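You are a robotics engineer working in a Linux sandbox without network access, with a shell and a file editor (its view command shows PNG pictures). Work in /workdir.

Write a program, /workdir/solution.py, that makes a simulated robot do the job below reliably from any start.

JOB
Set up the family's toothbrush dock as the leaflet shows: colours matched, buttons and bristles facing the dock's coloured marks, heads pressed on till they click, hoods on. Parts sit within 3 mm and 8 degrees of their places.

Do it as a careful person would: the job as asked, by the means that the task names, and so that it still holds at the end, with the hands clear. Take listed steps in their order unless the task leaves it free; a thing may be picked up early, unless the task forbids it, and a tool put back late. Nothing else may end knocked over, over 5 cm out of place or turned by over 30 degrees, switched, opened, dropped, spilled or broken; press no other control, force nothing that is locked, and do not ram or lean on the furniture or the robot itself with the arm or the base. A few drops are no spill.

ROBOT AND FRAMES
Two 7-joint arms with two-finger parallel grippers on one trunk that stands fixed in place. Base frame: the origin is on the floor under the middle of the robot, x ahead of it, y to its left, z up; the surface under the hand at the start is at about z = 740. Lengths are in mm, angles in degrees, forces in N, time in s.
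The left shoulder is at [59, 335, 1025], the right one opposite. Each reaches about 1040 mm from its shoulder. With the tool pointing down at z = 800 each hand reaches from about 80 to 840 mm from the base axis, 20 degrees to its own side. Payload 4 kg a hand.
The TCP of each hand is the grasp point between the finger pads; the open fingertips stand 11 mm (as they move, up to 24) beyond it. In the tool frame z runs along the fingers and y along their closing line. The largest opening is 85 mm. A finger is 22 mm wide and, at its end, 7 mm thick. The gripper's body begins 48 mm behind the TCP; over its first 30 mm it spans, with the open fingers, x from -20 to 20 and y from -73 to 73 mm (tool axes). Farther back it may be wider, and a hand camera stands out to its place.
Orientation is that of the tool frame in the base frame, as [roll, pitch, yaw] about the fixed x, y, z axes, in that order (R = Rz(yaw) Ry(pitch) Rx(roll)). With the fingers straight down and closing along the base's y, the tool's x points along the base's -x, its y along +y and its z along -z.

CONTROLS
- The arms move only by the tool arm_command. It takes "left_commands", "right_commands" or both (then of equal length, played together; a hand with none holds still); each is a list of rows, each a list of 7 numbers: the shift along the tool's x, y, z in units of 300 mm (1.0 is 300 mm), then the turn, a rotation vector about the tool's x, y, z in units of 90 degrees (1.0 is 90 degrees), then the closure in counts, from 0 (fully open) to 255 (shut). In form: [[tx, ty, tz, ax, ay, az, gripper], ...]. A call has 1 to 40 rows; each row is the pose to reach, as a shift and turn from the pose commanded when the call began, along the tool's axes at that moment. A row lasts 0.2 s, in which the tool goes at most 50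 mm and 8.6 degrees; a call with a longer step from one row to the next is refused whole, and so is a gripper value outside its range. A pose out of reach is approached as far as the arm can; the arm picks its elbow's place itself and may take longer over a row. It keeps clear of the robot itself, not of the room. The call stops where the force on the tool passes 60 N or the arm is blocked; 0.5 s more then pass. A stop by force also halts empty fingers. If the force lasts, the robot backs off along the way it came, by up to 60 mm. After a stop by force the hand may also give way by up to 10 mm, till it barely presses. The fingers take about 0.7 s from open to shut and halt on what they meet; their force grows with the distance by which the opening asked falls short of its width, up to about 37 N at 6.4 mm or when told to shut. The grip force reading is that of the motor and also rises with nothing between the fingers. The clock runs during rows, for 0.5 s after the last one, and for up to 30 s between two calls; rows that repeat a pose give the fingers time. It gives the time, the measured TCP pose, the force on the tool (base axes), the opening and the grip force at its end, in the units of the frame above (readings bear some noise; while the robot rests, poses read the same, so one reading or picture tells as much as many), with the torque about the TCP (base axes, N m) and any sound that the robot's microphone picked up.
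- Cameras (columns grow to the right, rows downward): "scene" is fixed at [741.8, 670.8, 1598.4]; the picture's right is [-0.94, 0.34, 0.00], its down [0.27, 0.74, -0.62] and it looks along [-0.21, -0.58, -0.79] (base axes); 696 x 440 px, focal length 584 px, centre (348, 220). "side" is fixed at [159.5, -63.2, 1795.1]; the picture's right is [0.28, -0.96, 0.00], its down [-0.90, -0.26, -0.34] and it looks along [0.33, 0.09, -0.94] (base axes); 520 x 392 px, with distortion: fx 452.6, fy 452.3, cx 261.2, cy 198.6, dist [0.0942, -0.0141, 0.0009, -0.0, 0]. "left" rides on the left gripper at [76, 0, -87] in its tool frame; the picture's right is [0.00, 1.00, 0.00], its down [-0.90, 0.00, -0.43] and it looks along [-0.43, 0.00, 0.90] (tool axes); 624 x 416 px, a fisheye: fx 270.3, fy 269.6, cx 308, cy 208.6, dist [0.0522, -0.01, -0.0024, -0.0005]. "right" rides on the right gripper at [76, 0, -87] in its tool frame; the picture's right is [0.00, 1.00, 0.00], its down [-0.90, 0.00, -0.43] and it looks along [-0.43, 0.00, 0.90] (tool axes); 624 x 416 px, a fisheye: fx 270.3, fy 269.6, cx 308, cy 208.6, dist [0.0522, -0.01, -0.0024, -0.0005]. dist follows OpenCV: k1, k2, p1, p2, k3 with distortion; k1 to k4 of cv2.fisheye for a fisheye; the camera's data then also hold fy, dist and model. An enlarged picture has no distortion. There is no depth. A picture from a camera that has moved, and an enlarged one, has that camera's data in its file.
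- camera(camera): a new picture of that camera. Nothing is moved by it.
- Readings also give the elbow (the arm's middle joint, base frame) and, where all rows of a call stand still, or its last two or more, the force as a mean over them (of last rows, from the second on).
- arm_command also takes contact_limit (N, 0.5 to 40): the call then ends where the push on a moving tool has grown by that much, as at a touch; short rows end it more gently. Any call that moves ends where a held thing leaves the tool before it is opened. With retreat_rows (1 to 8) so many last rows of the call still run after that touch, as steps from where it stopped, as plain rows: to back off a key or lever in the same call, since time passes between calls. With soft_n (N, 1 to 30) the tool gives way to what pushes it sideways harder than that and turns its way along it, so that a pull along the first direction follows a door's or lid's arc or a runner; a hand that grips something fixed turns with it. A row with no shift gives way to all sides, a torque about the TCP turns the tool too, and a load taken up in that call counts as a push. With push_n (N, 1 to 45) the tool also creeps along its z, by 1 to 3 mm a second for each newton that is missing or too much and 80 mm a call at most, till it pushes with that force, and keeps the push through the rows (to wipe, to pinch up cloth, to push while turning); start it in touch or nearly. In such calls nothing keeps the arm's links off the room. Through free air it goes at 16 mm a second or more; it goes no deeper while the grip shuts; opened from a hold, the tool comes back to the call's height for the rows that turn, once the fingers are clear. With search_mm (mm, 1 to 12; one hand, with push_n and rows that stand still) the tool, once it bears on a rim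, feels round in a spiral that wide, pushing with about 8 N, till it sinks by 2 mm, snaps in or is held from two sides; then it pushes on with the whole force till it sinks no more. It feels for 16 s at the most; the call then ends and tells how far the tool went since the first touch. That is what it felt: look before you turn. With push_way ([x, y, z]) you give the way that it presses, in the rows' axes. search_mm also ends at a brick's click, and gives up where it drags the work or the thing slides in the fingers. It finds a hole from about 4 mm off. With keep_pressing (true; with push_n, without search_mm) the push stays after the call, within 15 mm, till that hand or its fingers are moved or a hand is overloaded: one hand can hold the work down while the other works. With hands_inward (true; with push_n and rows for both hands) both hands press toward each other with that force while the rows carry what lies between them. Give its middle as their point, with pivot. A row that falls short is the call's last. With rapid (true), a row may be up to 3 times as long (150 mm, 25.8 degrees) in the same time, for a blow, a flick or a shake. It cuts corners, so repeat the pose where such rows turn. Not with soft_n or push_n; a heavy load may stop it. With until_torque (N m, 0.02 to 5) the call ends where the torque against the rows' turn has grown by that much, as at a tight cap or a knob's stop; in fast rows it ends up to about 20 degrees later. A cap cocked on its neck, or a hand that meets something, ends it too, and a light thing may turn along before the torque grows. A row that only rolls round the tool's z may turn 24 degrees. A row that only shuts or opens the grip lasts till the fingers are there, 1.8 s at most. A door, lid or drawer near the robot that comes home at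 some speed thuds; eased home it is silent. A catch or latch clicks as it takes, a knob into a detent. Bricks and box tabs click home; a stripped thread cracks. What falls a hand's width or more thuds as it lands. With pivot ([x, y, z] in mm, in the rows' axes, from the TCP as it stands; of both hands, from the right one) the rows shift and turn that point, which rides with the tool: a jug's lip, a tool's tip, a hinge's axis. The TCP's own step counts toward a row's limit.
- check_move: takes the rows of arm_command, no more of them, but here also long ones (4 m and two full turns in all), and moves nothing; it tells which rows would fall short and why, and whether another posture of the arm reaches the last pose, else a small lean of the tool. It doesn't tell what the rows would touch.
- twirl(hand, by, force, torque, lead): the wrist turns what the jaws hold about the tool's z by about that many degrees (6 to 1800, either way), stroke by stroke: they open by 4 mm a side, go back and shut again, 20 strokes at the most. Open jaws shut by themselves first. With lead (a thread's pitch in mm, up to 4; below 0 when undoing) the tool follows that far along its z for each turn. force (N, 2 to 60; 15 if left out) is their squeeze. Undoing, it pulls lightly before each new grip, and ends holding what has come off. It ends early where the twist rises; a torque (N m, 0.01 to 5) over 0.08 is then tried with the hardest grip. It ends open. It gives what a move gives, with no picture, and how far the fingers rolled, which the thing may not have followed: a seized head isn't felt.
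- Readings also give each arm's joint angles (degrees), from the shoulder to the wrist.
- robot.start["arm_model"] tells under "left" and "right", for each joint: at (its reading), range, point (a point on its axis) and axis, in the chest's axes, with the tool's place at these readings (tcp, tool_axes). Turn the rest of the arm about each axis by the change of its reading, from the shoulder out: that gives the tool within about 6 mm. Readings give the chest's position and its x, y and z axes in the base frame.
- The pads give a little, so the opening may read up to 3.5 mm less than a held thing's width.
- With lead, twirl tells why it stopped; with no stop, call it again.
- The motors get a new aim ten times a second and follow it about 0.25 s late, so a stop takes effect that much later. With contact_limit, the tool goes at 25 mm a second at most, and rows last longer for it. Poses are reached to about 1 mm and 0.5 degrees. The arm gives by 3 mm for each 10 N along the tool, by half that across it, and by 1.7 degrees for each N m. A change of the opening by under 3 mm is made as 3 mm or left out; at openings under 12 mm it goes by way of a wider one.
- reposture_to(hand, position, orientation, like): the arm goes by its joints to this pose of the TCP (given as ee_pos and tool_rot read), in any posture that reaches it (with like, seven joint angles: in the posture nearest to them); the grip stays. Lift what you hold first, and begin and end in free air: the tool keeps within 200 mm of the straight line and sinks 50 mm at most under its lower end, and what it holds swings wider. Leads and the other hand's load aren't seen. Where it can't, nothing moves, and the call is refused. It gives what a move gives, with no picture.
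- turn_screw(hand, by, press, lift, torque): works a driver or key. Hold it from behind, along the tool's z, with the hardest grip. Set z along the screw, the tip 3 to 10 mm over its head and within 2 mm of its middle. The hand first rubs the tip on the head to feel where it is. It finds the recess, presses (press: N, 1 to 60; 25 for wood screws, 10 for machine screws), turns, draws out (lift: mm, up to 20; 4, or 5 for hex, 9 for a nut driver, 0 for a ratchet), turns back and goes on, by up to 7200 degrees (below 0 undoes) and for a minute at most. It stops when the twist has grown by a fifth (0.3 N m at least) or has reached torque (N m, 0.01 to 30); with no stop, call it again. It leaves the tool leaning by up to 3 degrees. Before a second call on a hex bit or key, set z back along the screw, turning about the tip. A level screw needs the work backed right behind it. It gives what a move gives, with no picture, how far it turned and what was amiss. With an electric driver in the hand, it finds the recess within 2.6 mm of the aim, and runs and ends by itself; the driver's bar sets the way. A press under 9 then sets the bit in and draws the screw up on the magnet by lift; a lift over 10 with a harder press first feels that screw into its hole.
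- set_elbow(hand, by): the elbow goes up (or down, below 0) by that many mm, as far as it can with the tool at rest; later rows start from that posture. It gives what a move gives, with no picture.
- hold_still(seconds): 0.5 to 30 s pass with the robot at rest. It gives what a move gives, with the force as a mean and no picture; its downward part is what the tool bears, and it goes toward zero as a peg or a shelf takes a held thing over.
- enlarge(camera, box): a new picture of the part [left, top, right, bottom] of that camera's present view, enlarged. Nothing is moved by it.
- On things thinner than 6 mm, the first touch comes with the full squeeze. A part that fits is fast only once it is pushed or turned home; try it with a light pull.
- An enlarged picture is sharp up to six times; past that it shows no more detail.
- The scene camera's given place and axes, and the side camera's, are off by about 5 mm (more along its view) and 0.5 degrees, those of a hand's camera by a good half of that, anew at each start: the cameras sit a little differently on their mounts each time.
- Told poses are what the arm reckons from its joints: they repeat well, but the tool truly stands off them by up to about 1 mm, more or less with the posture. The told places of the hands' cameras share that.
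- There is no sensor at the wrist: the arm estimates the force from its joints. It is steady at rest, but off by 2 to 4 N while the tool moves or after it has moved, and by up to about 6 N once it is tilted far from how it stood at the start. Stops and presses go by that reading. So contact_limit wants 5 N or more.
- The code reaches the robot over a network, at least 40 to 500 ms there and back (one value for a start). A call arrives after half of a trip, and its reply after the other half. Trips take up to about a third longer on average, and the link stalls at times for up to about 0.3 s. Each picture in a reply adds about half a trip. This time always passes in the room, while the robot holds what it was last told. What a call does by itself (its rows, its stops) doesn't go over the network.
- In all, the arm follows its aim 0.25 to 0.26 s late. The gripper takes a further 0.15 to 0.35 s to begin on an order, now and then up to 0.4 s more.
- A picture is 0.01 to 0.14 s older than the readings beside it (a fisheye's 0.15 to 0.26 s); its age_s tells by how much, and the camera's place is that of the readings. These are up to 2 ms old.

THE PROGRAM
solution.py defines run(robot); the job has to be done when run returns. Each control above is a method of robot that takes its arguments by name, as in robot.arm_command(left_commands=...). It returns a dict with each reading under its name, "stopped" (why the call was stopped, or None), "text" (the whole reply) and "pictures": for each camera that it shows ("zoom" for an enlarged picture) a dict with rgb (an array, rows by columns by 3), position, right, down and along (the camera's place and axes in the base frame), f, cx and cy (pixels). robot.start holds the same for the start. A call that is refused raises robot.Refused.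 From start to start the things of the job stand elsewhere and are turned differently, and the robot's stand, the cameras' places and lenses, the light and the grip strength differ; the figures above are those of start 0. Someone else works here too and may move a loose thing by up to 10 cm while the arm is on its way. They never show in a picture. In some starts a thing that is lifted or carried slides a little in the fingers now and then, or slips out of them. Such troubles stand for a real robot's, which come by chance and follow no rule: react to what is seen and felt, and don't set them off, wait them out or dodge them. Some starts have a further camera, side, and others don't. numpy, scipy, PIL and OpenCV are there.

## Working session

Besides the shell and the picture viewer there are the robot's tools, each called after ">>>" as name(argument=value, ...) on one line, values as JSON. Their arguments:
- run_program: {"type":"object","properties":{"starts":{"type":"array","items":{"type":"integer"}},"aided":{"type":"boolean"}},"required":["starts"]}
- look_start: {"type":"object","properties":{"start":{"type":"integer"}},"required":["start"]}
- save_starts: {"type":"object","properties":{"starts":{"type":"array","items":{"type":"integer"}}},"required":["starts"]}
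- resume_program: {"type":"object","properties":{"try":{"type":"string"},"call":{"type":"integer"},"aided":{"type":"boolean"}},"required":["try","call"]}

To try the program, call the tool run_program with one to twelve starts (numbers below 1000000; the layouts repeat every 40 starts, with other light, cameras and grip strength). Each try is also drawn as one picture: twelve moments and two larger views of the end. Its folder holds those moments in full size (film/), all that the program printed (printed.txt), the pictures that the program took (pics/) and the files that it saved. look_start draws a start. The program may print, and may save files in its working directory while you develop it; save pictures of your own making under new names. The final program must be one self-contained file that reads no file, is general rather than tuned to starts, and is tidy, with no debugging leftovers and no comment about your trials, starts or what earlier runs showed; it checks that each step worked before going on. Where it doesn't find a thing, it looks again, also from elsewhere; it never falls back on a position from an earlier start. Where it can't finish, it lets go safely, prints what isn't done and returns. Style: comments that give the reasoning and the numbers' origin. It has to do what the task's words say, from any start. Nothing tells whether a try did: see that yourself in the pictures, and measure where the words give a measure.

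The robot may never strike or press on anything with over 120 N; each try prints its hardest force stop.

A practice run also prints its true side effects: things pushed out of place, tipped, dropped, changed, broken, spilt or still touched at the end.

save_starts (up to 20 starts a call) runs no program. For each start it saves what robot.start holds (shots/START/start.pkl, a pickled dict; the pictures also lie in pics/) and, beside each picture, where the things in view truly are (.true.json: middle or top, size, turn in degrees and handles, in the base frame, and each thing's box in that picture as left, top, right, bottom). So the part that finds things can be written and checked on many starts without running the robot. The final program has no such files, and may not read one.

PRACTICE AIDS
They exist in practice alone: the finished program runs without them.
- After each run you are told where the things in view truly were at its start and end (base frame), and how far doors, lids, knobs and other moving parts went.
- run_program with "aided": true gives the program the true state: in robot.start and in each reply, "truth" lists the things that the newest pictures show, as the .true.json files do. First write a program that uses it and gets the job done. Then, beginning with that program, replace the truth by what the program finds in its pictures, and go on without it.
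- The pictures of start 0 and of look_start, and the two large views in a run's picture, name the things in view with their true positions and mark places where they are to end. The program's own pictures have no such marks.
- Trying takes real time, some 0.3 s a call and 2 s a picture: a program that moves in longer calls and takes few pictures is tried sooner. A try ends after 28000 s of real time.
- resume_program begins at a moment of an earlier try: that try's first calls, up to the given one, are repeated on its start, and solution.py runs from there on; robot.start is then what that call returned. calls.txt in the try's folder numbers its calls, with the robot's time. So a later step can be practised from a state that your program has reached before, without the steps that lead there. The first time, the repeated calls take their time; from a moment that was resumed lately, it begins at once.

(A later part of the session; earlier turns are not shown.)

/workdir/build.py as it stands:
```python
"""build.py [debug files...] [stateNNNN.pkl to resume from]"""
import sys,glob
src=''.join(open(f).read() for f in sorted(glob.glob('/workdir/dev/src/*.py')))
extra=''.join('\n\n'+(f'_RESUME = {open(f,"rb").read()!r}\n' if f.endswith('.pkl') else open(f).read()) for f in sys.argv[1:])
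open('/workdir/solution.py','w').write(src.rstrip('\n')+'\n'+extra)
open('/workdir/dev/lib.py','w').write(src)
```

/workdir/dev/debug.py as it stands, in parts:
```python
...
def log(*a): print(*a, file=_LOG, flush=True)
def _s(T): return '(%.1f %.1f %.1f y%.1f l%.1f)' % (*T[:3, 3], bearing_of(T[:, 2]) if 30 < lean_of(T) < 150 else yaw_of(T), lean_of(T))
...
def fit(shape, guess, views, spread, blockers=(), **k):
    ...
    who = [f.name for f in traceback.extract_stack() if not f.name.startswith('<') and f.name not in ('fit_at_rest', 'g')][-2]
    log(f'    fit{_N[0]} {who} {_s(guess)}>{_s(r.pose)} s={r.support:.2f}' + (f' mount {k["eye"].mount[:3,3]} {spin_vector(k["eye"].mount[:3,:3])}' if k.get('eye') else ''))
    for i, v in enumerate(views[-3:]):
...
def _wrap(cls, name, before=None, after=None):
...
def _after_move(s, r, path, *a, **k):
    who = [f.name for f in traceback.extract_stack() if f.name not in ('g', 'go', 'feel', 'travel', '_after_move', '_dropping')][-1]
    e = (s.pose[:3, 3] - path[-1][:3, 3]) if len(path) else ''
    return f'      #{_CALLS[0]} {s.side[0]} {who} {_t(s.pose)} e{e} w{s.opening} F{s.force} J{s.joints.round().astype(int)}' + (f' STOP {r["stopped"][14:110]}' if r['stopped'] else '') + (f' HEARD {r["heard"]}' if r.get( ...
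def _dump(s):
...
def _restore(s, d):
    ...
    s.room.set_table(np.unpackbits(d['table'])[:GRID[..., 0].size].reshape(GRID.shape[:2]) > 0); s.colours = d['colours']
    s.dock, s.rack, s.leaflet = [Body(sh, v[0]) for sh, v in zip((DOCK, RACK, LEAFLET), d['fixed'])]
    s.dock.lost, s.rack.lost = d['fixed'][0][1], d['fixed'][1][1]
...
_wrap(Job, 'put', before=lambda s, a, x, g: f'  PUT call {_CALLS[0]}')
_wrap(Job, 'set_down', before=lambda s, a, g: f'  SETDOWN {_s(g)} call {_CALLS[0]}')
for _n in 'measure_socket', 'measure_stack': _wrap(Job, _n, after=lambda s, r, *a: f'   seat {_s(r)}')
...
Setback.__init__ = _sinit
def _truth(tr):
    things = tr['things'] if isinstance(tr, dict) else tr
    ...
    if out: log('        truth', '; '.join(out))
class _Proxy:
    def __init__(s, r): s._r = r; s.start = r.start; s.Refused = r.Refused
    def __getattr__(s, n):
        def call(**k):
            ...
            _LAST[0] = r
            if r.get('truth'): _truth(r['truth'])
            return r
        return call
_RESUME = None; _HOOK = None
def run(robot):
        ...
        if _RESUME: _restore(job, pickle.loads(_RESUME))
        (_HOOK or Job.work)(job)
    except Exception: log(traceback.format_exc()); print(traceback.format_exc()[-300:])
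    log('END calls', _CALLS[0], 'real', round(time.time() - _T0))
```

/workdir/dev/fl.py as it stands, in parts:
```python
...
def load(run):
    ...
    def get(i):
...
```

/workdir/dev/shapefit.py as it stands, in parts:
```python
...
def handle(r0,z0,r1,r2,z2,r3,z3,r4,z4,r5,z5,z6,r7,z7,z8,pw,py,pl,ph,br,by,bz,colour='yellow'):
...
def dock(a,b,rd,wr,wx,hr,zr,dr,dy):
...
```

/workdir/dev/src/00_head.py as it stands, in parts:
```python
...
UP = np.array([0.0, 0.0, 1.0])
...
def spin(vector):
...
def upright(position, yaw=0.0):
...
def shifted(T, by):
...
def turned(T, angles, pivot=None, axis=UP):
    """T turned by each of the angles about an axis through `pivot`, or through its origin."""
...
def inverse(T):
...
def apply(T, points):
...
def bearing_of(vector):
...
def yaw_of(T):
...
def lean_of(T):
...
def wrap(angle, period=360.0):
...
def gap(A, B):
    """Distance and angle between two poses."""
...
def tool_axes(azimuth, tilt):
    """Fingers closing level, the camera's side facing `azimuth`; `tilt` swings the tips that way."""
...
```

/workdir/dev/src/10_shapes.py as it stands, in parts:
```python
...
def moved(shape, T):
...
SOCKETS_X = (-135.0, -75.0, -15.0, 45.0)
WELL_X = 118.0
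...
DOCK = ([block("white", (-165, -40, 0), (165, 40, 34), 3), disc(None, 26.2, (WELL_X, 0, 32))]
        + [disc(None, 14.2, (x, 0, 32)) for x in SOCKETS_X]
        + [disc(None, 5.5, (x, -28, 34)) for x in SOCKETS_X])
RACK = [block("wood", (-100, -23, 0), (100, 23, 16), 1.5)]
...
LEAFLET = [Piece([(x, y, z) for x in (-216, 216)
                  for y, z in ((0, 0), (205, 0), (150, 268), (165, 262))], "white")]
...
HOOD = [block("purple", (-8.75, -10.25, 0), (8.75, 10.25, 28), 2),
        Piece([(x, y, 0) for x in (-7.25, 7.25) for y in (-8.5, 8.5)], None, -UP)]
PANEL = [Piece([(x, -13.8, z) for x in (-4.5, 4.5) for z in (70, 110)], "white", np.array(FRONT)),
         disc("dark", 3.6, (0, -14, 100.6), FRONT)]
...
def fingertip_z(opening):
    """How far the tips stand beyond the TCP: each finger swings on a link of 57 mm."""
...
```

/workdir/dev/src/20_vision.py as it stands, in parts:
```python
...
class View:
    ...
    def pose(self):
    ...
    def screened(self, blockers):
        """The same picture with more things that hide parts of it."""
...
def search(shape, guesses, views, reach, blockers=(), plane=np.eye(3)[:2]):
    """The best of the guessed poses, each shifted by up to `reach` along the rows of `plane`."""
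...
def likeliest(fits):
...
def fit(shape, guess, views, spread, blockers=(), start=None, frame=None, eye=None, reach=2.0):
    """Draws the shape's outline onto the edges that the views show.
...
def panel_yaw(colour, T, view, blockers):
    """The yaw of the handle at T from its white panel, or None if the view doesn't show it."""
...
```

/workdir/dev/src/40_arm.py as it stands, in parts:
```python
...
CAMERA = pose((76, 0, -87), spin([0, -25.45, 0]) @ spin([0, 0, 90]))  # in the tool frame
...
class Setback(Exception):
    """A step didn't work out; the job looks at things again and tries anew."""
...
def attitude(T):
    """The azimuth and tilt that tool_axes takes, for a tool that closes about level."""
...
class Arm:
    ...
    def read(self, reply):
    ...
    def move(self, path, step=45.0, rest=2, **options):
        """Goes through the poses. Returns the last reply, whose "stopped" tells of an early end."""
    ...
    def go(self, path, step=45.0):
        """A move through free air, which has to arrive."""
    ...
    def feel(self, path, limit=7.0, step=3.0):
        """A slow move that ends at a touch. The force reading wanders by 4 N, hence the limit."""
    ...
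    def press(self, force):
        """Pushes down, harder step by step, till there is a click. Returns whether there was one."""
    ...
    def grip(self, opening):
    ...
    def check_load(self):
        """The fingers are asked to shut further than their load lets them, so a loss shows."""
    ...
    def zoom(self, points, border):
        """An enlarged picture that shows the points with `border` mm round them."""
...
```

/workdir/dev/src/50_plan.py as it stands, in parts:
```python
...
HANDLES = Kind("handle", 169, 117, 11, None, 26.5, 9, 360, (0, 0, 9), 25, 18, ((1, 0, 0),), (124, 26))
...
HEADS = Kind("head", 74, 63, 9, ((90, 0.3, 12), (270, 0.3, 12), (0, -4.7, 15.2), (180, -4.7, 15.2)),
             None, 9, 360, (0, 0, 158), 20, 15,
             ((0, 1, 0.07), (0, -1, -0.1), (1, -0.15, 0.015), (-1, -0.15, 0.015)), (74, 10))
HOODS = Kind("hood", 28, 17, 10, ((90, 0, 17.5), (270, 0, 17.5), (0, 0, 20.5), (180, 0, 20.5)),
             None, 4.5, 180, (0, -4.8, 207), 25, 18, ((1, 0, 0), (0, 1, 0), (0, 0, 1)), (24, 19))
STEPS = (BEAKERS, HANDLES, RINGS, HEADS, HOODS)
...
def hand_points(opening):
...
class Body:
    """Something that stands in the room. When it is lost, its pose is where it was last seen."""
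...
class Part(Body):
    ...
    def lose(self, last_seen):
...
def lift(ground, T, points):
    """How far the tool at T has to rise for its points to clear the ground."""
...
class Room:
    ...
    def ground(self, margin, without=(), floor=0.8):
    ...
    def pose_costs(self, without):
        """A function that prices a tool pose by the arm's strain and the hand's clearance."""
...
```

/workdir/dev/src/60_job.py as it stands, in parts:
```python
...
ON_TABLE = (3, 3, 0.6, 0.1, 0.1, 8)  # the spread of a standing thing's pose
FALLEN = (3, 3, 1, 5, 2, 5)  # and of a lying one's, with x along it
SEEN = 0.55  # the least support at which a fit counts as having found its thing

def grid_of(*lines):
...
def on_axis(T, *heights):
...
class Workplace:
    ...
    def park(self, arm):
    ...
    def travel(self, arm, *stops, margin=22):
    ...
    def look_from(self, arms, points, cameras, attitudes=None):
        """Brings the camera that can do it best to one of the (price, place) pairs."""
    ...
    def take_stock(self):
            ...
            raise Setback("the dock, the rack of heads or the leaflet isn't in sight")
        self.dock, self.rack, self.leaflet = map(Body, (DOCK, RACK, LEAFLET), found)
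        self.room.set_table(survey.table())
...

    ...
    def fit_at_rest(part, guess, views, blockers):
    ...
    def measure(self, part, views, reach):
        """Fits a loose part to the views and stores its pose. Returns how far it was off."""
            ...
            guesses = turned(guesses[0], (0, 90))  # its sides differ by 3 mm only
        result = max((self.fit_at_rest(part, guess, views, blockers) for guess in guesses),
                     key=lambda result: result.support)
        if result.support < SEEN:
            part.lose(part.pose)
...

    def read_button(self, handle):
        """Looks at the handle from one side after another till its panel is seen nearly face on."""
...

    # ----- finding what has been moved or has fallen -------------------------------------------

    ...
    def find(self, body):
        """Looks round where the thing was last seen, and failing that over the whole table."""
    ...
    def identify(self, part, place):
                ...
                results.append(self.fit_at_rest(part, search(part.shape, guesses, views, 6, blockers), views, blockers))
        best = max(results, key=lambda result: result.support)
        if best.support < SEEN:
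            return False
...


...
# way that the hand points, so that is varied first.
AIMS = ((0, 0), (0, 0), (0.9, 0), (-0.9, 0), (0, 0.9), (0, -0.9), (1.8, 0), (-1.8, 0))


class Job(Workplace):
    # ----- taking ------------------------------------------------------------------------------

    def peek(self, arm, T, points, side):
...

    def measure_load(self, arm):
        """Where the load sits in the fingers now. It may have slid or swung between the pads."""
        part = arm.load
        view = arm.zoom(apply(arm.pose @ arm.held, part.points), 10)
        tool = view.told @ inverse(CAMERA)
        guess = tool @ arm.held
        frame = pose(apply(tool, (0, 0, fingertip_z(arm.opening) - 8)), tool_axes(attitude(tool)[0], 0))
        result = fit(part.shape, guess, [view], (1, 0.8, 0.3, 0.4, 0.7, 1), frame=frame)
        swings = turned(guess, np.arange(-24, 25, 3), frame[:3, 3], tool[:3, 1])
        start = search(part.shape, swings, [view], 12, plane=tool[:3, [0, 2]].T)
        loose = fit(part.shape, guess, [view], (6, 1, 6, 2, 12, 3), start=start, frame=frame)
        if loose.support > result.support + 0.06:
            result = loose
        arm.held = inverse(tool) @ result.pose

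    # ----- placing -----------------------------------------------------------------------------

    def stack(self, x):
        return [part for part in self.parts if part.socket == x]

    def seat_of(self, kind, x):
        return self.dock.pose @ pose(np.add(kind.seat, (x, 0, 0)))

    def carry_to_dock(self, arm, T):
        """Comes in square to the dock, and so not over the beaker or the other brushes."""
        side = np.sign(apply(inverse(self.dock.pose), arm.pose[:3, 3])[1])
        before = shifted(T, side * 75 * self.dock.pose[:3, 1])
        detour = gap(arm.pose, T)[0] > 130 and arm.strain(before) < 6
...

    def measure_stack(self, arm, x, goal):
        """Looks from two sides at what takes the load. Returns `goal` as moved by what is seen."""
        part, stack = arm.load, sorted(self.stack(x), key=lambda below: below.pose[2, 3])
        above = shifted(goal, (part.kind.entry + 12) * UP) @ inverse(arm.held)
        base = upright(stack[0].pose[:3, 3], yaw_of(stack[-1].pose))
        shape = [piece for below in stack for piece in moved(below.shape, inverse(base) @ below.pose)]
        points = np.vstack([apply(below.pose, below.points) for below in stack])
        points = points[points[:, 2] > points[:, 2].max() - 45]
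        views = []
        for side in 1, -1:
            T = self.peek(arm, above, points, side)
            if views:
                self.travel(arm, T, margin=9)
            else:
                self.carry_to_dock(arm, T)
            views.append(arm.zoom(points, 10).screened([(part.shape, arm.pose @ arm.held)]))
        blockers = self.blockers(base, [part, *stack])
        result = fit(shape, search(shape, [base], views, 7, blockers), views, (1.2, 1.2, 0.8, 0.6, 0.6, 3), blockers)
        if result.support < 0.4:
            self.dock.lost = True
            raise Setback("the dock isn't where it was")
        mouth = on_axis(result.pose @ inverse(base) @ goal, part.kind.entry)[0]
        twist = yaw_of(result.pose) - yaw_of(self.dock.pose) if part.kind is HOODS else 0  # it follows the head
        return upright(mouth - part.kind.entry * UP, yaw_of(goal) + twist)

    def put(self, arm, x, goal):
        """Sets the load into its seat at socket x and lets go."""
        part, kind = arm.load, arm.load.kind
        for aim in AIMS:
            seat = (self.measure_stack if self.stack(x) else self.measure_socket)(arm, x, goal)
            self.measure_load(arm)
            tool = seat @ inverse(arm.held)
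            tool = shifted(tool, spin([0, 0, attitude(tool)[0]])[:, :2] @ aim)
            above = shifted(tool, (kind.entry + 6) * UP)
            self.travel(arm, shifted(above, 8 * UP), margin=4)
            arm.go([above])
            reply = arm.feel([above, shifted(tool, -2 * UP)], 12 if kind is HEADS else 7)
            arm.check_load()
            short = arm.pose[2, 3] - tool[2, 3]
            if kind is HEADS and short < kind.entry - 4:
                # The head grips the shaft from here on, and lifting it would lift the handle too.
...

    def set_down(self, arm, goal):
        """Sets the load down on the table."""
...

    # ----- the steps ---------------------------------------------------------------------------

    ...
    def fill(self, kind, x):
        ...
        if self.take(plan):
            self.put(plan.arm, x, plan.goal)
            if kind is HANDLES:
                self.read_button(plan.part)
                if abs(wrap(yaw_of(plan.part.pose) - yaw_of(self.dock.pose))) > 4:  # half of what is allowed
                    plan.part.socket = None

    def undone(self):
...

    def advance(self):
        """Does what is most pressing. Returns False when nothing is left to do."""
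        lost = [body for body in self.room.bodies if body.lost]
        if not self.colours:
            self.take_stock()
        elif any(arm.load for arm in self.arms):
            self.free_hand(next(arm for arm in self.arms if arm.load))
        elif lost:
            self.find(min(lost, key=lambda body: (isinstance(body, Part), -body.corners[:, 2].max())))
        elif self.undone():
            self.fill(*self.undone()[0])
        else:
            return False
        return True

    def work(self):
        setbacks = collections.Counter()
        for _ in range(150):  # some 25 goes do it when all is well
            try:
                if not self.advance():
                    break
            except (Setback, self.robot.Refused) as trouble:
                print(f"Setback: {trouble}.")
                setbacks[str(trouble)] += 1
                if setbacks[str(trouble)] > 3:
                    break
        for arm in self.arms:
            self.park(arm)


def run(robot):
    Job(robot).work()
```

```bash
cd /workdir && cat > dev/ed.py <<'E'
S='/workdir/dev/src/10_shapes.py';V='/workdir/dev/src/20_vision.py';U='/workdir/dev/src/30_survey.py';A='/workdir/dev/src/40_arm.py';P='/workdir/dev/src/50_plan.py';J='/workdir/dev/src/60_job.py';D='/workdir/dev/debug.py';H='/workdir/dev/src/00_head.py'
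def sub(f,a,b):
    s=open(f).read(); assert s.count(a)==1,(f,a,s.count(a)); open(f,'w').write(s.replace(a,b))
def span(f,a,b,new):
    """replace from the start of a up to (not including) b"""
    s=open(f).read(); assert s.count(a)==1,(f,a,s.count(a)); i=s.index(a); j=s.index(b,i+len(a)) if b else len(s); open(f,'w').write(s[:i]+new+s[j:])
E
cd dev && python3 - <<'E'
from ed import *
sub(S,'for y in (-8.5, 8.5)]','for y in (-8.25, 8.25)]')
sub(J,'''        self.dock, self.rack, self.leaflet = map(Body, (DOCK, RACK, LEAFLET), found)''',
'''        self.dock, self.rack, self.leaflet = map(Body, ("dock", "rack", "leaflet"), (DOCK, RACK, LEAFLET), found)''')
sub(D,'''[Body(sh, v[0]) for sh, v in zip((DOCK, RACK, LEAFLET), d['fixed'])]''','''[Body(n, sh, v[0]) for n, sh, v in zip(('dock', 'rack', 'leaflet'), (DOCK, RACK, LEAFLET), d['fixed'])]''')
sub(J,'''        result = max((self.fit_at_rest(part, guess, views, blockers) for guess in guesses),
                     key=lambda result: result.support)
''','''        result = likeliest(self.fit_at_rest(part, guess, views, blockers) for guess in guesses)
''')
sub(J,'''        best = max(results, key=lambda result: result.support)
''','''        best = likeliest(results)
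''')
span(J,'    def read_button(self, handle):','    # ----- finding what has been moved','''    def look_aslant(self, points, side):
        """Brings a camera to look down at the points at about 45 degrees, from that bearing if it can."""
        cameras = [((turn / 30) ** 2 + abs(out - 150) / 60, points[-1] + spin([0, 0, side + turn]) @ (out, 0, up))
                   for turn, out, up in grid_of((-50, -25, 0, 25, 50), (110, 150, 190), (150, 200))]
        return self.look_from(self.arms, points, cameras)

    def read_button(self, handle):
        """Looks at the handle from one side after another till its panel is seen face on."""
        side = yaw_of(handle.pose) - 90 if handle.yaw_known else 180.0
        aimed = handle.yaw_known
        for _ in range(7):
            view = self.look_aslant(on_axis(handle.pose, 40, 169), side).zoom(on_axis(handle.pose, 0, 169), 25)
            self.measure(handle, [view], 16)
            blockers = self.blockers(handle.pose, [handle])
            turn = panel_yaw(handle.colour, handle.pose, view, blockers)
            if turn is None:
                side, aimed = side + 110, False
                continue
            result = fit(handle.shape + PANEL, turned(handle.pose, [turn])[0], [view], ON_TABLE, blockers)
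            handle.pose = upright(result.pose[:3, 3], yaw_of(result.pose))
            side = yaw_of(handle.pose) - 90
            # Seen askew, an error of 1 mm in the handle's distance makes one of 3 degrees in its yaw.
            if abs(wrap(bearing_of(view.pose[:3, 3] - handle.pose[:3, 3]) - side)) < (58 if aimed else 25):
                handle.yaw_known = True
                return
            aimed = True
        raise Setback(f"the button of the {handle} wasn't seen")

''')
span(J,'    def measure_load(self, arm):','    # ----- placing','''    def measure_load(self, arm):
        """Where the load sits in the fingers now. It may have slid or swung between the pads."""
        part = arm.load
        view = arm.zoom(apply(arm.pose @ arm.held, part.points), 10)
        tool = view.told @ inverse(CAMERA)
        guess = tool @ arm.held
        frame = pose(apply(tool, (0, 0, fingertip_z(arm.opening) - 8)), tool_axes(attitude(tool)[0], 0))
        firm = fit(part.shape, guess, [view], (1, 0.8, 0.3, 0.4, 0.7, 1), frame=frame)
        # The fingers leave a short part only two edges to show, too few to tell a swing from a
        # slide. Its weight can only have drawn it straight down, though.
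        if part.kind.height < 50:
            start = search(part.shape, [shifted(guess, -5 * UP)], [view], 6, plane=UP[None])
            slid = fit(part.shape, guess, [view], (0.6, 0.8, 6, 0.4, 0.7, 1), start=start, frame=frame)
        else:
            swings = turned(shifted(guess, -5 * UP), np.arange(-15, 16, 2.5), frame[:3, 3], tool[:3, 1])
            start = search(part.shape, swings, [view], 7, plane=frame[:3, [0, 2]].T)
            slid = fit(part.shape, guess, [view], (2, 1, 6, 1, 6, 2), start=start, frame=frame)
        result = slid if slid.support > SEEN and slid.evidence > 1.25 * firm.evidence else firm
        arm.held = inverse(tool) @ result.pose

''')
sub(J,'''    def stack(self, x):
        return [part for part in self.parts if part.socket == x]
''','''    def stack(self, x):
        """The parts in place at that socket, from the bottom up."""
        return [part for kind in STEPS for part in self.parts if part.kind is kind and part.socket == x]

    @staticmethod
    def as_one(stack):
        """The shape of a whole stack, and its pose."""
        base = upright(stack[0].pose[:3, 3], yaw_of(stack[-1].pose))
        return [piece for part in stack for piece in moved(part.shape, inverse(base) @ part.pose)], base
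''')
span(J,'    def measure_stack(self, arm, x, goal):','    def set_down','''    def measure_stack(self, arm, x, goal):
        """Looks from two sides at what takes the load. Returns `goal` as moved by what is seen."""
        part, stack = arm.load, self.stack(x)
        above = shifted(goal, (part.kind.entry + 12) * UP) @ inverse(arm.held)
        shape, base = self.as_one(stack)
        points = np.vstack([apply(below.pose, below.points) for below in stack])
        points = points[points[:, 2] > points[:, 2].max() - 45]
        views = []
        for side in 1, -1:
            T = self.peek(arm, above, points, side)
            if views:
                self.travel(arm, T, margin=9)
            else:
                self.carry_to_dock(arm, T)
            views.append(arm.zoom(points, 10).screened([(part.shape, arm.pose @ arm.held)]))
        blockers = self.blockers(base, [part, *stack])
        result = fit(shape, search(shape, [base], views, 7, blockers), views, IN_SOCKET, blockers)
        if result.support < 0.45:
            self.dock.lost = True
            for below in stack:
                below.checked = False
            raise Setback(f"the brush for the {part} isn't where it was")
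        mouth = on_axis(result.pose @ inverse(base) @ goal, part.kind.entry)[0]
        twist = yaw_of(result.pose) - yaw_of(self.dock.pose) if part.kind is HOODS else 0  # it follows the head
        return upright(mouth - part.kind.entry * UP, yaw_of(goal) + twist)

    def put(self, arm, x, goal):
        """Sets the load into its seat at socket x and lets go."""
        part, kind = arm.load, arm.load.kind
        for aim in AIMS:
            seat = (self.measure_stack if self.stack(x) else self.measure_socket)(arm, x, goal)
            self.measure_load(arm)
            tool = seat @ inverse(arm.held)
            tool = shifted(tool, spin([0, 0, attitude(tool)[0]])[:, :2] @ aim)
            above = shifted(tool, (kind.entry + 6) * UP)
            self.travel(arm, shifted(above, 8 * UP), margin=4)
            arm.go([above])
            clicked = arm.feel([above, shifted(tool, -1.5 * UP)]).get("heard")
            arm.check_load()
            if arm.pose[2, 3] - tool[2, 3] < kind.binds or not self.comes_off(arm, x):
                break
            arm.go([shifted(arm.aim, max(above[2, 3] + 5 - arm.aim[2, 3], 0) * UP)])
        else:
            raise Setback(f"the {part} won't go on")
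        part.needs_press = kind is HEADS and not (clicked or arm.press(CLICK_FORCE))
        self.let_go(arm, seat)
        part.socket, part.checked = x, False

    def comes_off(self, arm, x):
        """Backs off after a miss. If the brush comes along, the load was on it after all."""
        rise = 17 * UP  # less than a socket's depth
        arm.go([shifted(arm.aim, rise)], step=8)
        if not self.stack(x):
            return True
        shape, base = self.as_one(self.stack(x))
        view = arm.zoom(on_axis(base, 100, 170), 25)
        blockers = self.blockers(base, [arm.load, *self.stack(x)]) + [(arm.load.shape, arm.pose @ arm.held)]
        stayed, came = (fit(shape, search(shape, [T], [view], 3, blockers), [view], IN_SOCKET, blockers)
                        for T in (base, shifted(base, rise)))
        if likeliest([stayed, came]) is stayed or came.support < SEEN:
            return True
        arm.feel([shifted(arm.aim, -rise)])
        return False

    def let_go(self, arm, T):
        part, arm.load = arm.load, None
        part.pose = T
        arm.grip(part.gripped_at + 10)
        rise = lift(self.room.ground(6), arm.aim, hand_points(round(arm.opening / 2)))
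        arm.move([shifted(arm.aim, np.clip(rise, 25, 70) * UP)], step=12)

''')
sub(J,'''    # ----- the steps ---''','''    # ----- making sure -------------------------------------------------------------------------

    def see_on_seat(self, part):
        """Measures a part that has been let go. Returns its pose from its seat, or None if it isn't there."""
        kind, stack = part.kind, self.stack(part.socket)
        below = stack[:stack.index(part)]
        points = on_axis(part.pose, -25 * bool(below), kind.height)
        front = yaw_of(self.dock.pose) - 90
        for side in sorted((front - 25, front + 25, front + 155, front - 155), key=lambda side: abs(wrap(side - 180))):
            try:
                view = self.look_aslant(points, side).zoom(points, 30)
            except Setback:
                continue
            seat = self.seat_of(kind, part.socket)
            if below:  # it goes by the brush, which has some play in its socket
                shape, base = self.as_one(below)
                blockers = self.blockers(base, below)
                seen = fit(shape, search(shape, [base], [view], 4, blockers), [view], IN_SOCKET, blockers)
                seat = seen.pose @ inverse(base) @ seat
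            blockers = self.blockers(seat, [part])
            guess = search(part.shape, [shifted(seat, 10 * UP)], [view], 12, blockers, plane=UP[None])
            results = [fit(part.shape, T, [view], (0.7, 0.7, 1, 1, 1, 4), blockers) for T in (seat, guess)]
            result = results[results[1].evidence > 1.15 * results[0].evidence]
            if result.support > SEEN:
                return inverse(seat) @ result.pose
        return None

    def check(self, part):
        """Looks whether a part that has been let go sits right, and sees to it if it doesn't."""
        x, kind = part.socket, part.kind
        if kind is HANDLES and self.stack(x) == [part]:
            self.read_button(part)
            off = inverse(self.seat_of(kind, x)) @ part.pose
        else:
            off = self.see_on_seat(part)
        if off is None:
            was = self.dock.pose
            self.find(self.dock)
            if gap(was, self.dock.pose)[0] > 3:
                return
            stack = self.stack(x)
            for other in stack:
                other.checked = False
            for other in stack[stack.index(part):]:
                other.lose(other.pose)
            raise Setback(f"the {part} isn't in its place any more")
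        # Two thirds of what the task allows; the rest is left for the error in measuring.
        if np.linalg.norm(off[:3, 3]) < 2 and not part.needs_press \\
                and (kind is not HANDLES or abs(yaw_of(off)) < 5):
            part.checked = True
            return
        part.pose = self.seat_of(kind, x) @ off
        if kind in (HEADS, HOODS):  # drawing these off could pull the whole brush out
            self.press_on_top(part)
        elif self.stack(x)[-1] is part:
            part.socket = None
        raise Setback(f"the {part} didn't sit right")

    def press_on_top(self, part):
        """Pushes a head or a hood home with the shut fingertips, whose seam crosses its width."""
        top, cost = on_axis(part.pose, part.kind.height)[0], self.room.pose_costs(self.stack(part.socket))
        ways = []
        for arm, turn, tilt in itertools.product(self.arms, (90, 270), (-10, 0, 10, 20)):
            axes = tool_axes(yaw_of(part.pose) + turn, tilt)
            T = pose(top - fingertip_z(0) * axes[:, 2], axes)
            ways.append((cost(arm, T, 0, 30) + (tilt / 12) ** 2, arm, T))
        _, arm, T = min(ways, key=lambda way: way[0])
        arm.asked_opening = 0
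        self.travel(arm, shifted(T, 14 * UP), margin=6)
        if not arm.feel([shifted(T, -4 * UP)]).get("heard"):
            arm.press(CLICK_FORCE + 4 if part.kind is HEADS else 10)
        arm.move([shifted(arm.aim, 30 * UP)], step=12)
        part.needs_press, part.pose = False, self.seat_of(part.kind, part.socket)

    # ----- the steps ---''')
sub(J,'''            self.put(plan.arm, x, plan.goal)
            if kind is HANDLES:
                self.read_button(plan.part)
                if abs(wrap(yaw_of(plan.part.pose) - yaw_of(self.dock.pose))) > 4:  # half of what is allowed
                    plan.part.socket = None
''','''            self.put(plan.arm, x, plan.goal)
''')
span(J,'    def advance(self):',None,'''    def advance(self):
        """Does what is most pressing. Returns False when nothing is left to do."""
        lost = [body for body in self.room.bodies if body.lost]
        unchecked = [part for x in (WELL_X, *SOCKETS_X) for part in self.stack(x) if not part.checked]
        if not self.colours:
            self.take_stock()
        elif any(arm.load for arm in self.arms):
            self.free_hand(next(arm for arm in self.arms if arm.load))
        elif unchecked and not self.dock.lost:
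            self.check(unchecked[0])
        elif lost:
            self.find(min(lost, key=lambda body: (isinstance(body, Part), -body.corners[:, 2].max())))
        elif self.undone():
            # Within a step, a socket that gives trouble waits till the others have made room.
            step = [task for task in self.undone() if task[0] is self.undone()[0][0]]
            kind, x = min(step, key=lambda task: self.setbacks[task])
            try:
                self.fill(kind, x)
            except Setback:
                self.setbacks[kind, x] += 1
                raise
        elif not self.looked_over:
            self.looked_over = True
            for x in WELL_X, *SOCKETS_X:
                self.stack(x)[-1].checked = False
        else:
            return False
        return True

    def work(self):
        for _ in range(200):  # some 50 goes do it when all is well
            try:
                if not self.advance():
                    break
            except (Setback, self.robot.Refused) as trouble:
                print(f"Setback: {trouble}.")
                self.setbacks[str(trouble)] += 1
                if self.setbacks[str(trouble)] > 5:
                    break

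    def withdraw(self):
        """Sets down whatever is still held and takes the hands clear."""
        for arm in sorted(self.arms, key=lambda arm: arm.load is None):
            for _ in range(3):
                with contextlib.suppress(Setback, self.robot.Refused):
                    if arm.load:
                        self.free_hand(arm)
                    self.park(arm)

    def report(self):
        if not self.colours:
            print("Not done: nothing has been set up.")
            return
        missing = [f"{self.colours.get(x, 'dock')}'s {kind.name}" for kind, x in self.undone()]
        doubtful = [str(part) for part in self.parts if part.socket is not None and not part.checked]
        if missing:
            print("Not done: " + ", ".join(missing) + ".")
        if doubtful:
            print("Placed, but not seen to sit right: " + ", ".join(doubtful) + ".")
        if not missing and not doubtful:
            print("The dock is set up.")


def run(robot):
    job = Job(robot)
    job.work()
    job.withdraw()
    job.report()
''')
sub(J,'''class Job(Workplace):
''','''CLICK_FORCE = 46.0  # N; push fits take up to 45, and the arm stops by itself at 60


class Job(Workplace):
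    def __init__(self, robot):
        super().__init__(robot)
        self.setbacks = collections.Counter()  # by their wording, and by (kind, socket)
        self.looked_over = False  # the last look at everything has begun

''')
sub(J,'''AIMS = ((0, 0), (0, 0), (0.9, 0), (-0.9, 0), (0, 0.9), (0, -0.9), (1.8, 0), (-1.8, 0))


''','''AIMS = ((0, 0), (0, 0), (1.2, 0), (-1.2, 0), (0, 1.2), (0, -1.2))
''')
sub(J,'''SEEN = 0.55''','''IN_SOCKET = (1.2, 1.2, 0.8, 0.6, 0.6, 3)  # and of a brush's in the dock
SEEN = 0.55''')
# debug
sub(D,'''        (_HOOK or Job.work)(job)
''','''        _JOB.append(job)
        if _HOOK: _HOOK(job)
        else: job.work(); job.withdraw(); job.report()
''')
sub(D,"_RESUME = None; _HOOK = None","_RESUME = None; _HOOK = None; _JOB = []")
sub(D,"            if r.get('truth'): _truth(r['truth'])\n","            if r.get('truth'): _truth(r['truth'], r)\n")
span(D,"def _truth(tr):","class _Proxy",'''_HELD = {}
def _truth(tr, r):
    things = tr['things'] if isinstance(tr, dict) else tr
    out = []; skip = None
    for arm in (_JOB[0].arms if _JOB else []):
        if arm.load and arm.side + '_ee_pos' in r:
            T = pose(r[arm.side + '_ee_pos'], Rotation.from_euler('xyz', r[arm.side + '_tool_rot'], degrees=True).as_matrix())
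            mid = apply(T @ arm.held, arm.load.corners); mid = (mid.min(0) + mid.max(0)) / 2
            same = [t for t in things if arm.load.kind.name in t['name'] and 'centre' in t and 'rack' not in t['name'] and np.linalg.norm(t['centre'] - mid) < 25]
            if same:
                skip = t = min(same, key=lambda t: np.linalg.norm(t['centre'] - mid)); loc = apply(inverse(T), t['centre'])
                key = arm.side, id(arm.load), arm.load.gripped_at, arm.load.pose.tobytes(); old = _HELD.setdefault(key, loc)
                if np.linalg.norm(loc - old) > 2.2:
                    _HELD[key] = loc; log(f'!! SLID {arm.load} by {T[:3,:3] @ (loc - old)} tool {loc - old} t{t["tilt"]} call {_CALLS[0]}')
    for t in things:
        if t is skip: continue
        c = np.array(t.get('centre', t.get('top', [0, 0, 0]))); key = (*c, t.get('yaw') or 0, t.get('tilt') or 0); old = _SEEN.setdefault(t['name'], [])
        if not any(np.abs(np.subtract(o[:3], c)).max() < 2.5 and abs(wrap(o[3] - key[3])) < 3 and abs(o[4] - key[4]) < 3 for o in old):
            old.append(key); out.append(f"{t['name'].replace('toothbrush ', '').replace('collar ', '')} {c.astype(int)} y{key[3]:.0f} t{key[4]}")
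    if out: log('        truth', '; '.join(out))
''')
sub(D,"_wrap(Job, 'set_down'","_wrap(Job, 'check', before=lambda s, p: f'CHECK {p} {p.socket} call {_CALLS[0]}')\n_wrap(Job, 'see_on_seat', after=lambda s, r, p: f'   off {None if r is None else _s(r)}')\n_wrap(Job, 'set_down'")
sub(D,"s={r.support:.2f}'","s={r.support:.2f} e={r.evidence:.0f}'")
sub(D,"'_after_move', '_dropping')","'_after_move', '_dropping', 'ease')")
sub(D,'''r["stopped"][14:110]''','''r["stopped"].split(": ")[-1][:40]''')
E
cd .. && python3 build.py dev/debug.py && python3 -c "import ast;ast.parse(open('solution.py').read())" && cat > /tmp/t1.py <<'E'
import sys; sys.path.insert(0,'/workdir/dev')
from fl import *
# re-run the new in-hand logic on the stored pictures, with the guess displaced as if the part had slid
for run in '014_start0','014_start1':
    g=load(run); ids=[i for i,d in enumerate(g.raw) if d and d['who']=='measure_load' and d['k'].get('start') is None]
    for i in ids[:24]:
        d=g(i); view=d['views'][0]; shape=d['shape']; frame=d['k']['frame']; tool=view.told@inverse(CAMERA)
        h=np.ptp(np.vstack([p.corners for p in shape])[:,2]); out=[]
        if i in (138,141,144,147): continue
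        for dz,sw in (0,0),(3,0),(7,0),(4,5):
            if sw and h<50: continue
            guess=turned(shifted(d['guess'],dz*UP),[sw],frame[:3,3],tool[:3,1])[0]
            firm = fit(shape, guess, [view], (1, 0.8, 0.3, 0.4, 0.7, 1), frame=frame)
            if h<50:
                start = search(shape, [shifted(guess, -5 * UP)], [view], 6, plane=UP[None])
                slid = fit(shape, guess, [view], (0.6, 0.8, 6, 0.4, 0.7, 1), start=start, frame=frame)
            else:
                swings = turned(shifted(guess, -5 * UP), np.arange(-15, 16, 2.5), frame[:3, 3], tool[:3, 1])
                start = search(shape, swings, [view], 7, plane=frame[:3, [0, 2]].T)
                slid = fit(shape, guess, [view], (2, 1, 6, 1, 6, 2), start=start, frame=frame)
            r = slid if slid.support > SEEN and slid.evidence > 1.25 * firm.evidence else firm
            e=r.pose[:3,3]-d['pose'][:3,3]
            out.append('%s xy%.1f z%+.1f l%.1f (%.0f/%.0f)'%('S' if r is slid else 'F',np.hypot(*e[:2]),e[2],lean_of(r.pose),firm.evidence,slid.evidence))
        print(i,int(h),' | '.join(out))
E
python3 /tmp/t1.py
```

```text
8 80 F xy0.0 z+0.0 l0.7 (58/54) | S xy2.9 z+0.1 l1.4 (18/51) | S xy2.9 z+0.1 l1.4 (-38/52) | S xy2.9 z+0.2 l1.4 (-0/53)
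15 168 F xy0.0 z+0.0 l0.4 (73/73) | S xy0.0 z-0.2 l0.4 (26/74) | S xy0.0 z-0.2 l0.4 (6/73) | S xy0.0 z-0.2 l0.4 (-22/73)
24 168 F xy0.0 z+0.0 l0.4 (75/71) | S xy0.0 z-0.2 l0.4 (18/72) | S xy0.0 z-0.2 l0.4 (13/72) | S xy0.0 z-0.2 l0.4 (-17/71)
35 168 F xy0.0 z+0.0 l0.2 (93/96) | S xy0.0 z-0.2 l0.1 (36/96) | S xy0.0 z-0.2 l0.1 (4/98) | S xy0.0 z-0.2 l0.1 (-17/98)
51 168 F xy0.0 z+0.0 l0.1 (79/81) | S xy0.0 z-0.2 l0.1 (37/81) | S xy0.0 z-0.2 l0.1 (15/82) | S xy0.0 z-0.2 l0.1 (24/82)
58 8 F xy0.0 z+0.0 l0.2 (40/40) | S xy0.1 z-0.1 l0.2 (25/40) | S xy0.1 z-0.1 l0.2 (-4/40)
64 8 F xy0.0 z+0.0 l0.7 (39/37) | F xy0.9 z+2.0 l0.7 (37/37) | S xy0.6 z+1.2 l0.7 (-7/38)
69 8 F xy0.0 z+0.0 l0.2 (42/42) | F xy1.0 z+2.2 l0.2 (40/42) | S xy0.0 z+0.0 l0.2 (-1/42)
74 8 F xy0.0 z+0.0 l0.4 (38/38) | F xy0.9 z+2.0 l0.3 (39/38) | S xy0.3 z+0.7 l0.4 (-0/38)
80 74 F xy0.0 z+0.0 l0.9 (30/32) | F xy0.7 z+2.7 l1.1 (37/32) | S xy0.3 z+1.0 l1.0 (15/32) | F xy1.0 z+3.4 l1.0 (33/32)
86 74 F xy0.0 z+0.0 l0.6 (28/29) | S xy0.2 z-1.6 l0.4 (16/30) | S xy0.2 z-1.3 l0.5 (7/30) | S xy0.2 z-1.6 l0.4 (-10/29)
92 74 F xy0.0 z+0.0 l0.2 (12/2) | F xy0.1 z+3.0 l0.5 (14/7) | F xy0.2 z+7.0 l0.9 (8/8) | F xy0.2 z+3.9 l0.5 (10/7)
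98 74 F xy0.0 z+0.0 l0.4 (11/7) | F xy0.1 z+3.0 l0.6 (10/9) | F xy0.2 z+7.0 l1.0 (9/8) | F xy0.2 z+3.9 l0.6 (10/6)
106 28 F xy0.0 z+0.0 l0.9 (22/23) | F xy0.4 z+2.6 l0.7 (23/23) | S xy0.2 z+1.6 l0.0 (11/23)
114 28 F xy0.0 z+0.0 l0.3 (16/17) | F xy0.4 z+2.6 l1.9 (16/17) | S xy0.0 z+0.3 l0.4 (10/17)
124 28 F xy0.0 z+0.0 l0.1 (23/23) | F xy0.8 z+2.6 l1.9 (22/22) | S xy0.0 z+0.2 l0.2 (-3/23)
130 28 F xy0.0 z+0.0 l0.3 (23/22) | F xy0.4 z+2.7 l1.4 (21/23) | S xy0.1 z+0.4 l0.2 (11/23)
8 80 F xy0.0 z+0.0 l1.2 (72/55) | S xy0.0 z-1.0 l1.3 (-7/55) | S xy0.0 z-1.0 l1.3 (-22/58) | S xy0.0 z-1.0 l1.3 (5/57)
15 168 F xy0.0 z+0.0 l0.3 (59/61) | S xy0.1 z-0.4 l0.3 (15/62) | S xy0.1 z-0.4 l0.3 (4/62) | S xy0.1 z-0.4 l0.3 (7/62)
25 168 F xy0.0 z+0.0 l0.6 (71/68) | S xy0.0 z-0.2 l0.6 (23/68) | S xy0.0 z-0.2 l0.6 (3/68) | S xy0.0 z-0.2 l0.6 (1/68)
33 168 F xy0.0 z+0.0 l0.1 (91/91) | S xy0.0 z-0.3 l0.0 (26/91) | S xy0.0 z-0.3 l0.0 (17/91) | S xy0.0 z-0.3 l0.0 (25/89)
37 168 F xy0.0 z+0.0 l0.3 (89/87) | S xy0.0 z-0.1 l0.4 (36/87) | S xy0.0 z-0.1 l0.4 (21/87) | S xy0.0 z-0.1 l0.4 (-4/87)
42 168 F xy0.0 z+0.0 l0.2 (53/50) | S xy0.1 z-0.6 l0.2 (-3/52) | S xy0.1 z-0.5 l0.2 (-4/53) | S xy0.1 z-0.6 l0.2 (-17/51)
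50 168 F xy0.0 z+0.0 l0.3 (73/75) | S xy0.0 z-0.3 l0.3 (26/74) | S xy0.0 z-0.2 l0.3 (10/75) | S xy0.0 z-0.3 l0.3 (24/75)
54 168 F xy0.0 z+0.0 l0.1 (65/65) | S xy0.0 z-0.3 l0.1 (9/65) | S xy0.0 z-0.3 l0.1 (-4/65) | S xy0.0 z-0.3 l0.1 (-25/65)
59 168 F xy0.0 z+0.0 l0.5 (64/65) | S xy0.2 z-0.1 l0.5 (25/65) | S xy0.2 z-0.1 l0.5 (2/65) | S xy0.2 z-0.1 l0.5 (-14/65)
66 8 F xy0.0 z+0.0 l0.3 (43/43) | F xy0.9 z+1.9 l0.1 (41/43) | S xy0.3 z+0.6 l0.2 (1/43)
71 8 F xy0.0 z+0.0 l0.1 (35/36) | F xy1.2 z+2.5 l0.5 (36/36) | S xy0.1 z-0.3 l0.1 (-10/36)
76 8 F xy0.0 z+0.0 l0.4 (36/36) | F xy0.9 z+2.0 l0.4 (36/36) | S xy0.3 z+0.6 l0.3 (-4/36)
81 8 F xy0.0 z+0.0 l0.5 (39/39) | F xy1.1 z+2.3 l0.3 (35/39) | S xy0.0 z-0.0 l0.5 (-11/39)
90 74 F xy0.0 z+0.0 l1.0 (23/7) | F xy0.5 z+2.9 l1.3 (21/6) | F xy1.2 z+7.1 l0.6 (5/5) | S xy0.2 z-1.3 l0.9 (8/23)
95 74 F xy0.0 z+0.0 l1.0 (23/24) | S xy0.3 z-1.8 l1.0 (19/25) | S xy0.2 z-1.6 l1.0 (9/26) | S xy0.3 z-1.8 l1.0 (-7/25)
100 74 F xy0.0 z+0.0 l0.5 (29/29) | F xy0.8 z+2.7 l0.4 (25/29) | S xy0.3 z+1.1 l0.2 (3/31) | F xy1.0 z+3.4 l0.5 (24/29)
105 74 F xy0.0 z+0.0 l0.9 (21/19) | F xy0.5 z+2.9 l0.8 (18/6) | F xy1.1 z+7.0 l1.7 (2/7) | F xy5.2 z+4.3 l5.2 (-15/-3)
115 28 F xy0.0 z+0.0 l0.7 (25/23) | F xy0.6 z+2.8 l2.3 (30/23) | S xy0.1 z-0.6 l0.4 (5/24)
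121 28 F xy0.0 z+0.0 l0.2 (24/24) | F xy0.7 z+2.8 l1.6 (32/24) | S xy0.0 z-0.1 l0.1 (1/24)
129 28 F xy0.0 z+0.0 l0.7 (21/21) | F xy0.7 z+2.5 l1.7 (20/21) | S xy0.1 z+0.4 l0.3 (3/21)
135 28 S xy0.7 z+1.2 l0.4 (5/10) | S xy0.5 z-0.7 l0.4 (17/22) | S xy0.5 z-0.7 l0.3 (6/22)
```

>>> run_program(starts=[2,3], aided=true)

```text
start 2: the program ran to its end; ended at 158 s after 78 calls; force stops 0; side effects: none; picture: runs/015_start2/film.png
truly, at the start (base frame, mm): toothbrush dock middle [631.0, -14.0, 757.0], turned -83.0 degrees; rinsing beaker middle [636.0, -401.0, 780.0], turned -147.0 degrees; teal toothbrush handle middle [691.0, 324.0, 825.0], turned -105.0 degrees; teal collar ring middle [533.0, -85.0, 744.0], turned -49.0 degrees; bristle hood middle [535.0, 126.0, 754.0], turned -39.0 degrees; pink toothbrush handle middle [481.0, 346.0, 825.0], turned -126.0 degrees; pink collar ring middle [779.0, 119.0, 744.0], turned -23.0 degrees; bristle hood middle [490.0, -449.0, 754.0], turned -67.0 degrees; yellow toothbrush handle middle [759.0, 235.0, 825.0], turned -39.0 degrees; yellow collar ring middle [763.0, 69.0, 744.0], turned -87.0 degrees; bristle hood middle [545.0, -469.0, 754.0], turned 154.0 degrees; red toothbrush handle middle [547.0, 273.0, 825.0], turned -101.0 degrees; red collar ring middle [508.0, 202.0, 744.0], turned -111.0 degrees; bristle hood middle [498.0, -43.0, 754.0], turned -49.0 degrees; toothbrush head middle [507.0, -238.0, 793.0], turned -80.0 degrees; toothbrush head middle [516.0, -287.0, 793.0], turned -80.0 degrees
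truly, at the end (base frame, mm): toothbrush dock middle [631.0, -14.0, 757.0], turned -83.0 degrees; rinsing beaker middle [644.0, -131.0, 802.0], turned 130.0 degrees; teal toothbrush handle middle [691.0, 324.0, 825.0], turned -105.0 degrees; teal collar ring middle [533.0, -85.0, 744.0], turned -49.0 degrees; bristle hood middle [535.0, 126.0, 754.0], turned -39.0 degrees; pink toothbrush handle middle [481.0, 346.0, 825.0], turned -126.0 degrees; pink collar ring middle [779.0, 119.0, 744.0], turned -23.0 degrees; bristle hood middle [490.0, -449.0, 754.0], turned -67.0 degrees; yellow toothbrush handle middle [759.0, 235.0, 825.0], turned -39.0 degrees; yellow collar ring middle [763.0, 69.0, 744.0], turned -87.0 degrees; bristle hood middle [545.0, -469.0, 754.0], turned 154.0 degrees; red toothbrush handle middle [547.0, 273.0, 825.0], turned -101.0 degrees; red collar ring middle [508.0, 202.0, 744.0], turned -111.0 degrees; bristle hood middle [498.0, -43.0, 754.0], turned -49.0 degrees; toothbrush head middle [507.0, -238.0, 793.0], turned -80.0 degrees; toothbrush head middle [516.0, -287.0, 793.0], turned -80.0 degrees
, line 2016, in g
    r = f(self, *a, **k)
  File "solution.py", line 1795, in see_on_seat
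    result = results[results[1].evidence > 1.15 * results[0].evidence]
             ~~~~~~~^^^^^^^^^^^^^^^^^^^^^^^^^^^^^^^^^^^^^^^^^^^^^^^^^^
TypeError: list indices must be integers or slices, not numpy.bool

start 3: the program ran to its end; ended at 168 s after 80 calls; force stops 0; side effects: none; picture: runs/015_start3/film.png
truly, at the start (base frame, mm): toothbrush dock middle [643.0, -19.0, 757.0], turned -90.0 degrees; rinsing beaker middle [457.0, -244.0, 780.0], turned 151.0 degrees; teal toothbrush handle middle [736.0, 235.0, 825.0], turned -99.0 degrees; teal collar ring middle [532.0, 11.0, 744.0], turned 104.0 degrees; bristle hood middle [557.0, -158.0, 754.0], turned -77.0 degrees; pink toothbrush handle middle [478.0, 395.0, 825.0], turned -133.0 degrees; pink collar ring middle [791.0, 119.0, 744.0], turned -172.0 degrees; bristle hood middle [765.0, -71.0, 754.0], turned -66.0 degrees; yellow toothbrush handle middle [753.0, 297.0, 825.0], turned -70.0 degrees; yellow collar ring middle [572.0, 318.0, 744.0], turned 96.0 degrees; bristle hood middle [469.0, 113.0, 754.0], turned 159.0 degrees; red toothbrush handle middle [530.0, 227.0, 825.0], turned -105.0 degrees; red collar ring middle [468.0, -20.0, 744.0], turned 121.0 degrees; bristle hood middle [560.0, 74.0, 754.0], turned 15.0 degrees; toothbrush head middle [597.0, -244.0, 793.0], turned -112.0 degrees; toothbrush head middle [578.0, -290.0, 793.0], turned -112.0 degrees
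truly, at the end (base frame, mm): toothbrush dock middle [643.0, -19.0, 757.0], turned -90.0 degrees; rinsing beaker middle [642.0, -137.0, 802.0], turned 152.0 degrees; teal toothbrush handle middle [736.0, 235.0, 825.0], turned -99.0 degrees; teal collar ring middle [532.0, 11.0, 744.0], turned 104.0 degrees; bristle hood middle [557.0, -158.0, 754.0], turned -77.0 degrees; pink toothbrush handle middle [478.0, 395.0, 825.0], turned -133.0 degrees; pink collar ring middle [791.0, 119.0, 744.0], turned -172.0 degrees; bristle hood middle [765.0, -71.0, 754.0], turned -66.0 degrees; yellow toothbrush handle middle [753.0, 297.0, 825.0], turned -70.0 degrees; yellow collar ring middle [572.0, 318.0, 744.0], turned 96.0 degrees; bristle hood middle [469.0, 113.0, 754.0], turned 159.0 degrees; red toothbrush handle middle [530.0, 227.0, 825.0], turned -105.0 degrees; red collar ring middle [468.0, -20.0, 744.0], turned 121.0 degrees; bristle hood middle [560.0, 74.0, 754.0], turned 15.0 degrees; toothbrush head middle [597.0, -244.0, 793.0], turned -112.0 degrees; toothbrush head middle [578.0, -290.0, 793.0], turned -112.0 degrees
, line 2016, in g
    r = f(self, *a, **k)
  File "solution.py", line 1795, in see_on_seat
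    result = results[results[1].evidence > 1.15 * results[0].evidence]
             ~~~~~~~^^^^^^^^^^^^^^^^^^^^^^^^^^^^^^^^^^^^^^^^^^^^^^^^^^
TypeError: list indices must be integers or slices, not numpy.bool
```

```bash
cd /workdir/dev && python3 - <<'E'
from ed import *
sub(J,'''            results = [fit(part.shape, T, [view], (0.7, 0.7, 1, 1, 1, 4), blockers) for T in (seat, guess)]
            result = results[results[1].evidence > 1.15 * results[0].evidence]
''','''            home, proud = (fit(part.shape, T, [view], (0.7, 0.7, 1, 1, 1, 4), blockers) for T in (seat, guess))
            result = proud if proud.evidence > 1.15 * home.evidence else home
''')
E
cd .. && python3 build.py dev/debug.py; python3 -m pyflakes dev/lib.py 2>&1 | head; ./lg 015_start2 "CHECK" 8; ./lg 015_start3 "CHECK" 8
```

```text
python3.13: No module named pyflakes
CHECK beaker 118.0 call 75
      #77 r look_from (487.0 -67.8 928.6 az-45 t30) e[ 0.1  0.3 -0.4] w84.7 F[ 2.1 -0.7  1.3] J[ 83  44  58  93  -8  55 -77]
    fit10 see_on_seat (645.0 -131.3 762.3 y-83.4 l0.0)>(644.6 -131.1 762.3 y-84.1 l0.5) s=0.80 e=160
    fit11 see_on_seat (645.0 -131.3 762.7 y-83.4 l0.0)>(644.9 -130.7 762.2 y-83.3 l0.2) s=0.71 e=122
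Traceback (most recent call last):
  File "solution.py", line 2098, in run
    else: job.work(); job.withdraw(); job.report()
          ~~~~~~~~^^
CHECK beaker 118.0 call 77
      #79 r look_from (496.0 -54.6 929.0 az-60 t30) e[-0.   0.2 -0. ] w85.1 F[-0.7  0.2 -1.1] J[  60   40   21   80   17   70 -110]
    fit10 see_on_seat (643.4 -137.0 762.3 y-89.8 l0.0)>(642.1 -137.0 761.7 y-87.9 l0.6) s=0.77 e=145
    fit11 see_on_seat (643.4 -137.0 761.5 y-89.8 l0.0)>(642.6 -136.6 761.5 y-88.3 l0.2) s=0.70 e=119
Traceback (most recent call last):
  File "solution.py", line 2098, in run
    else: job.work(); job.withdraw(); job.report()
          ~~~~~~~~^^
```

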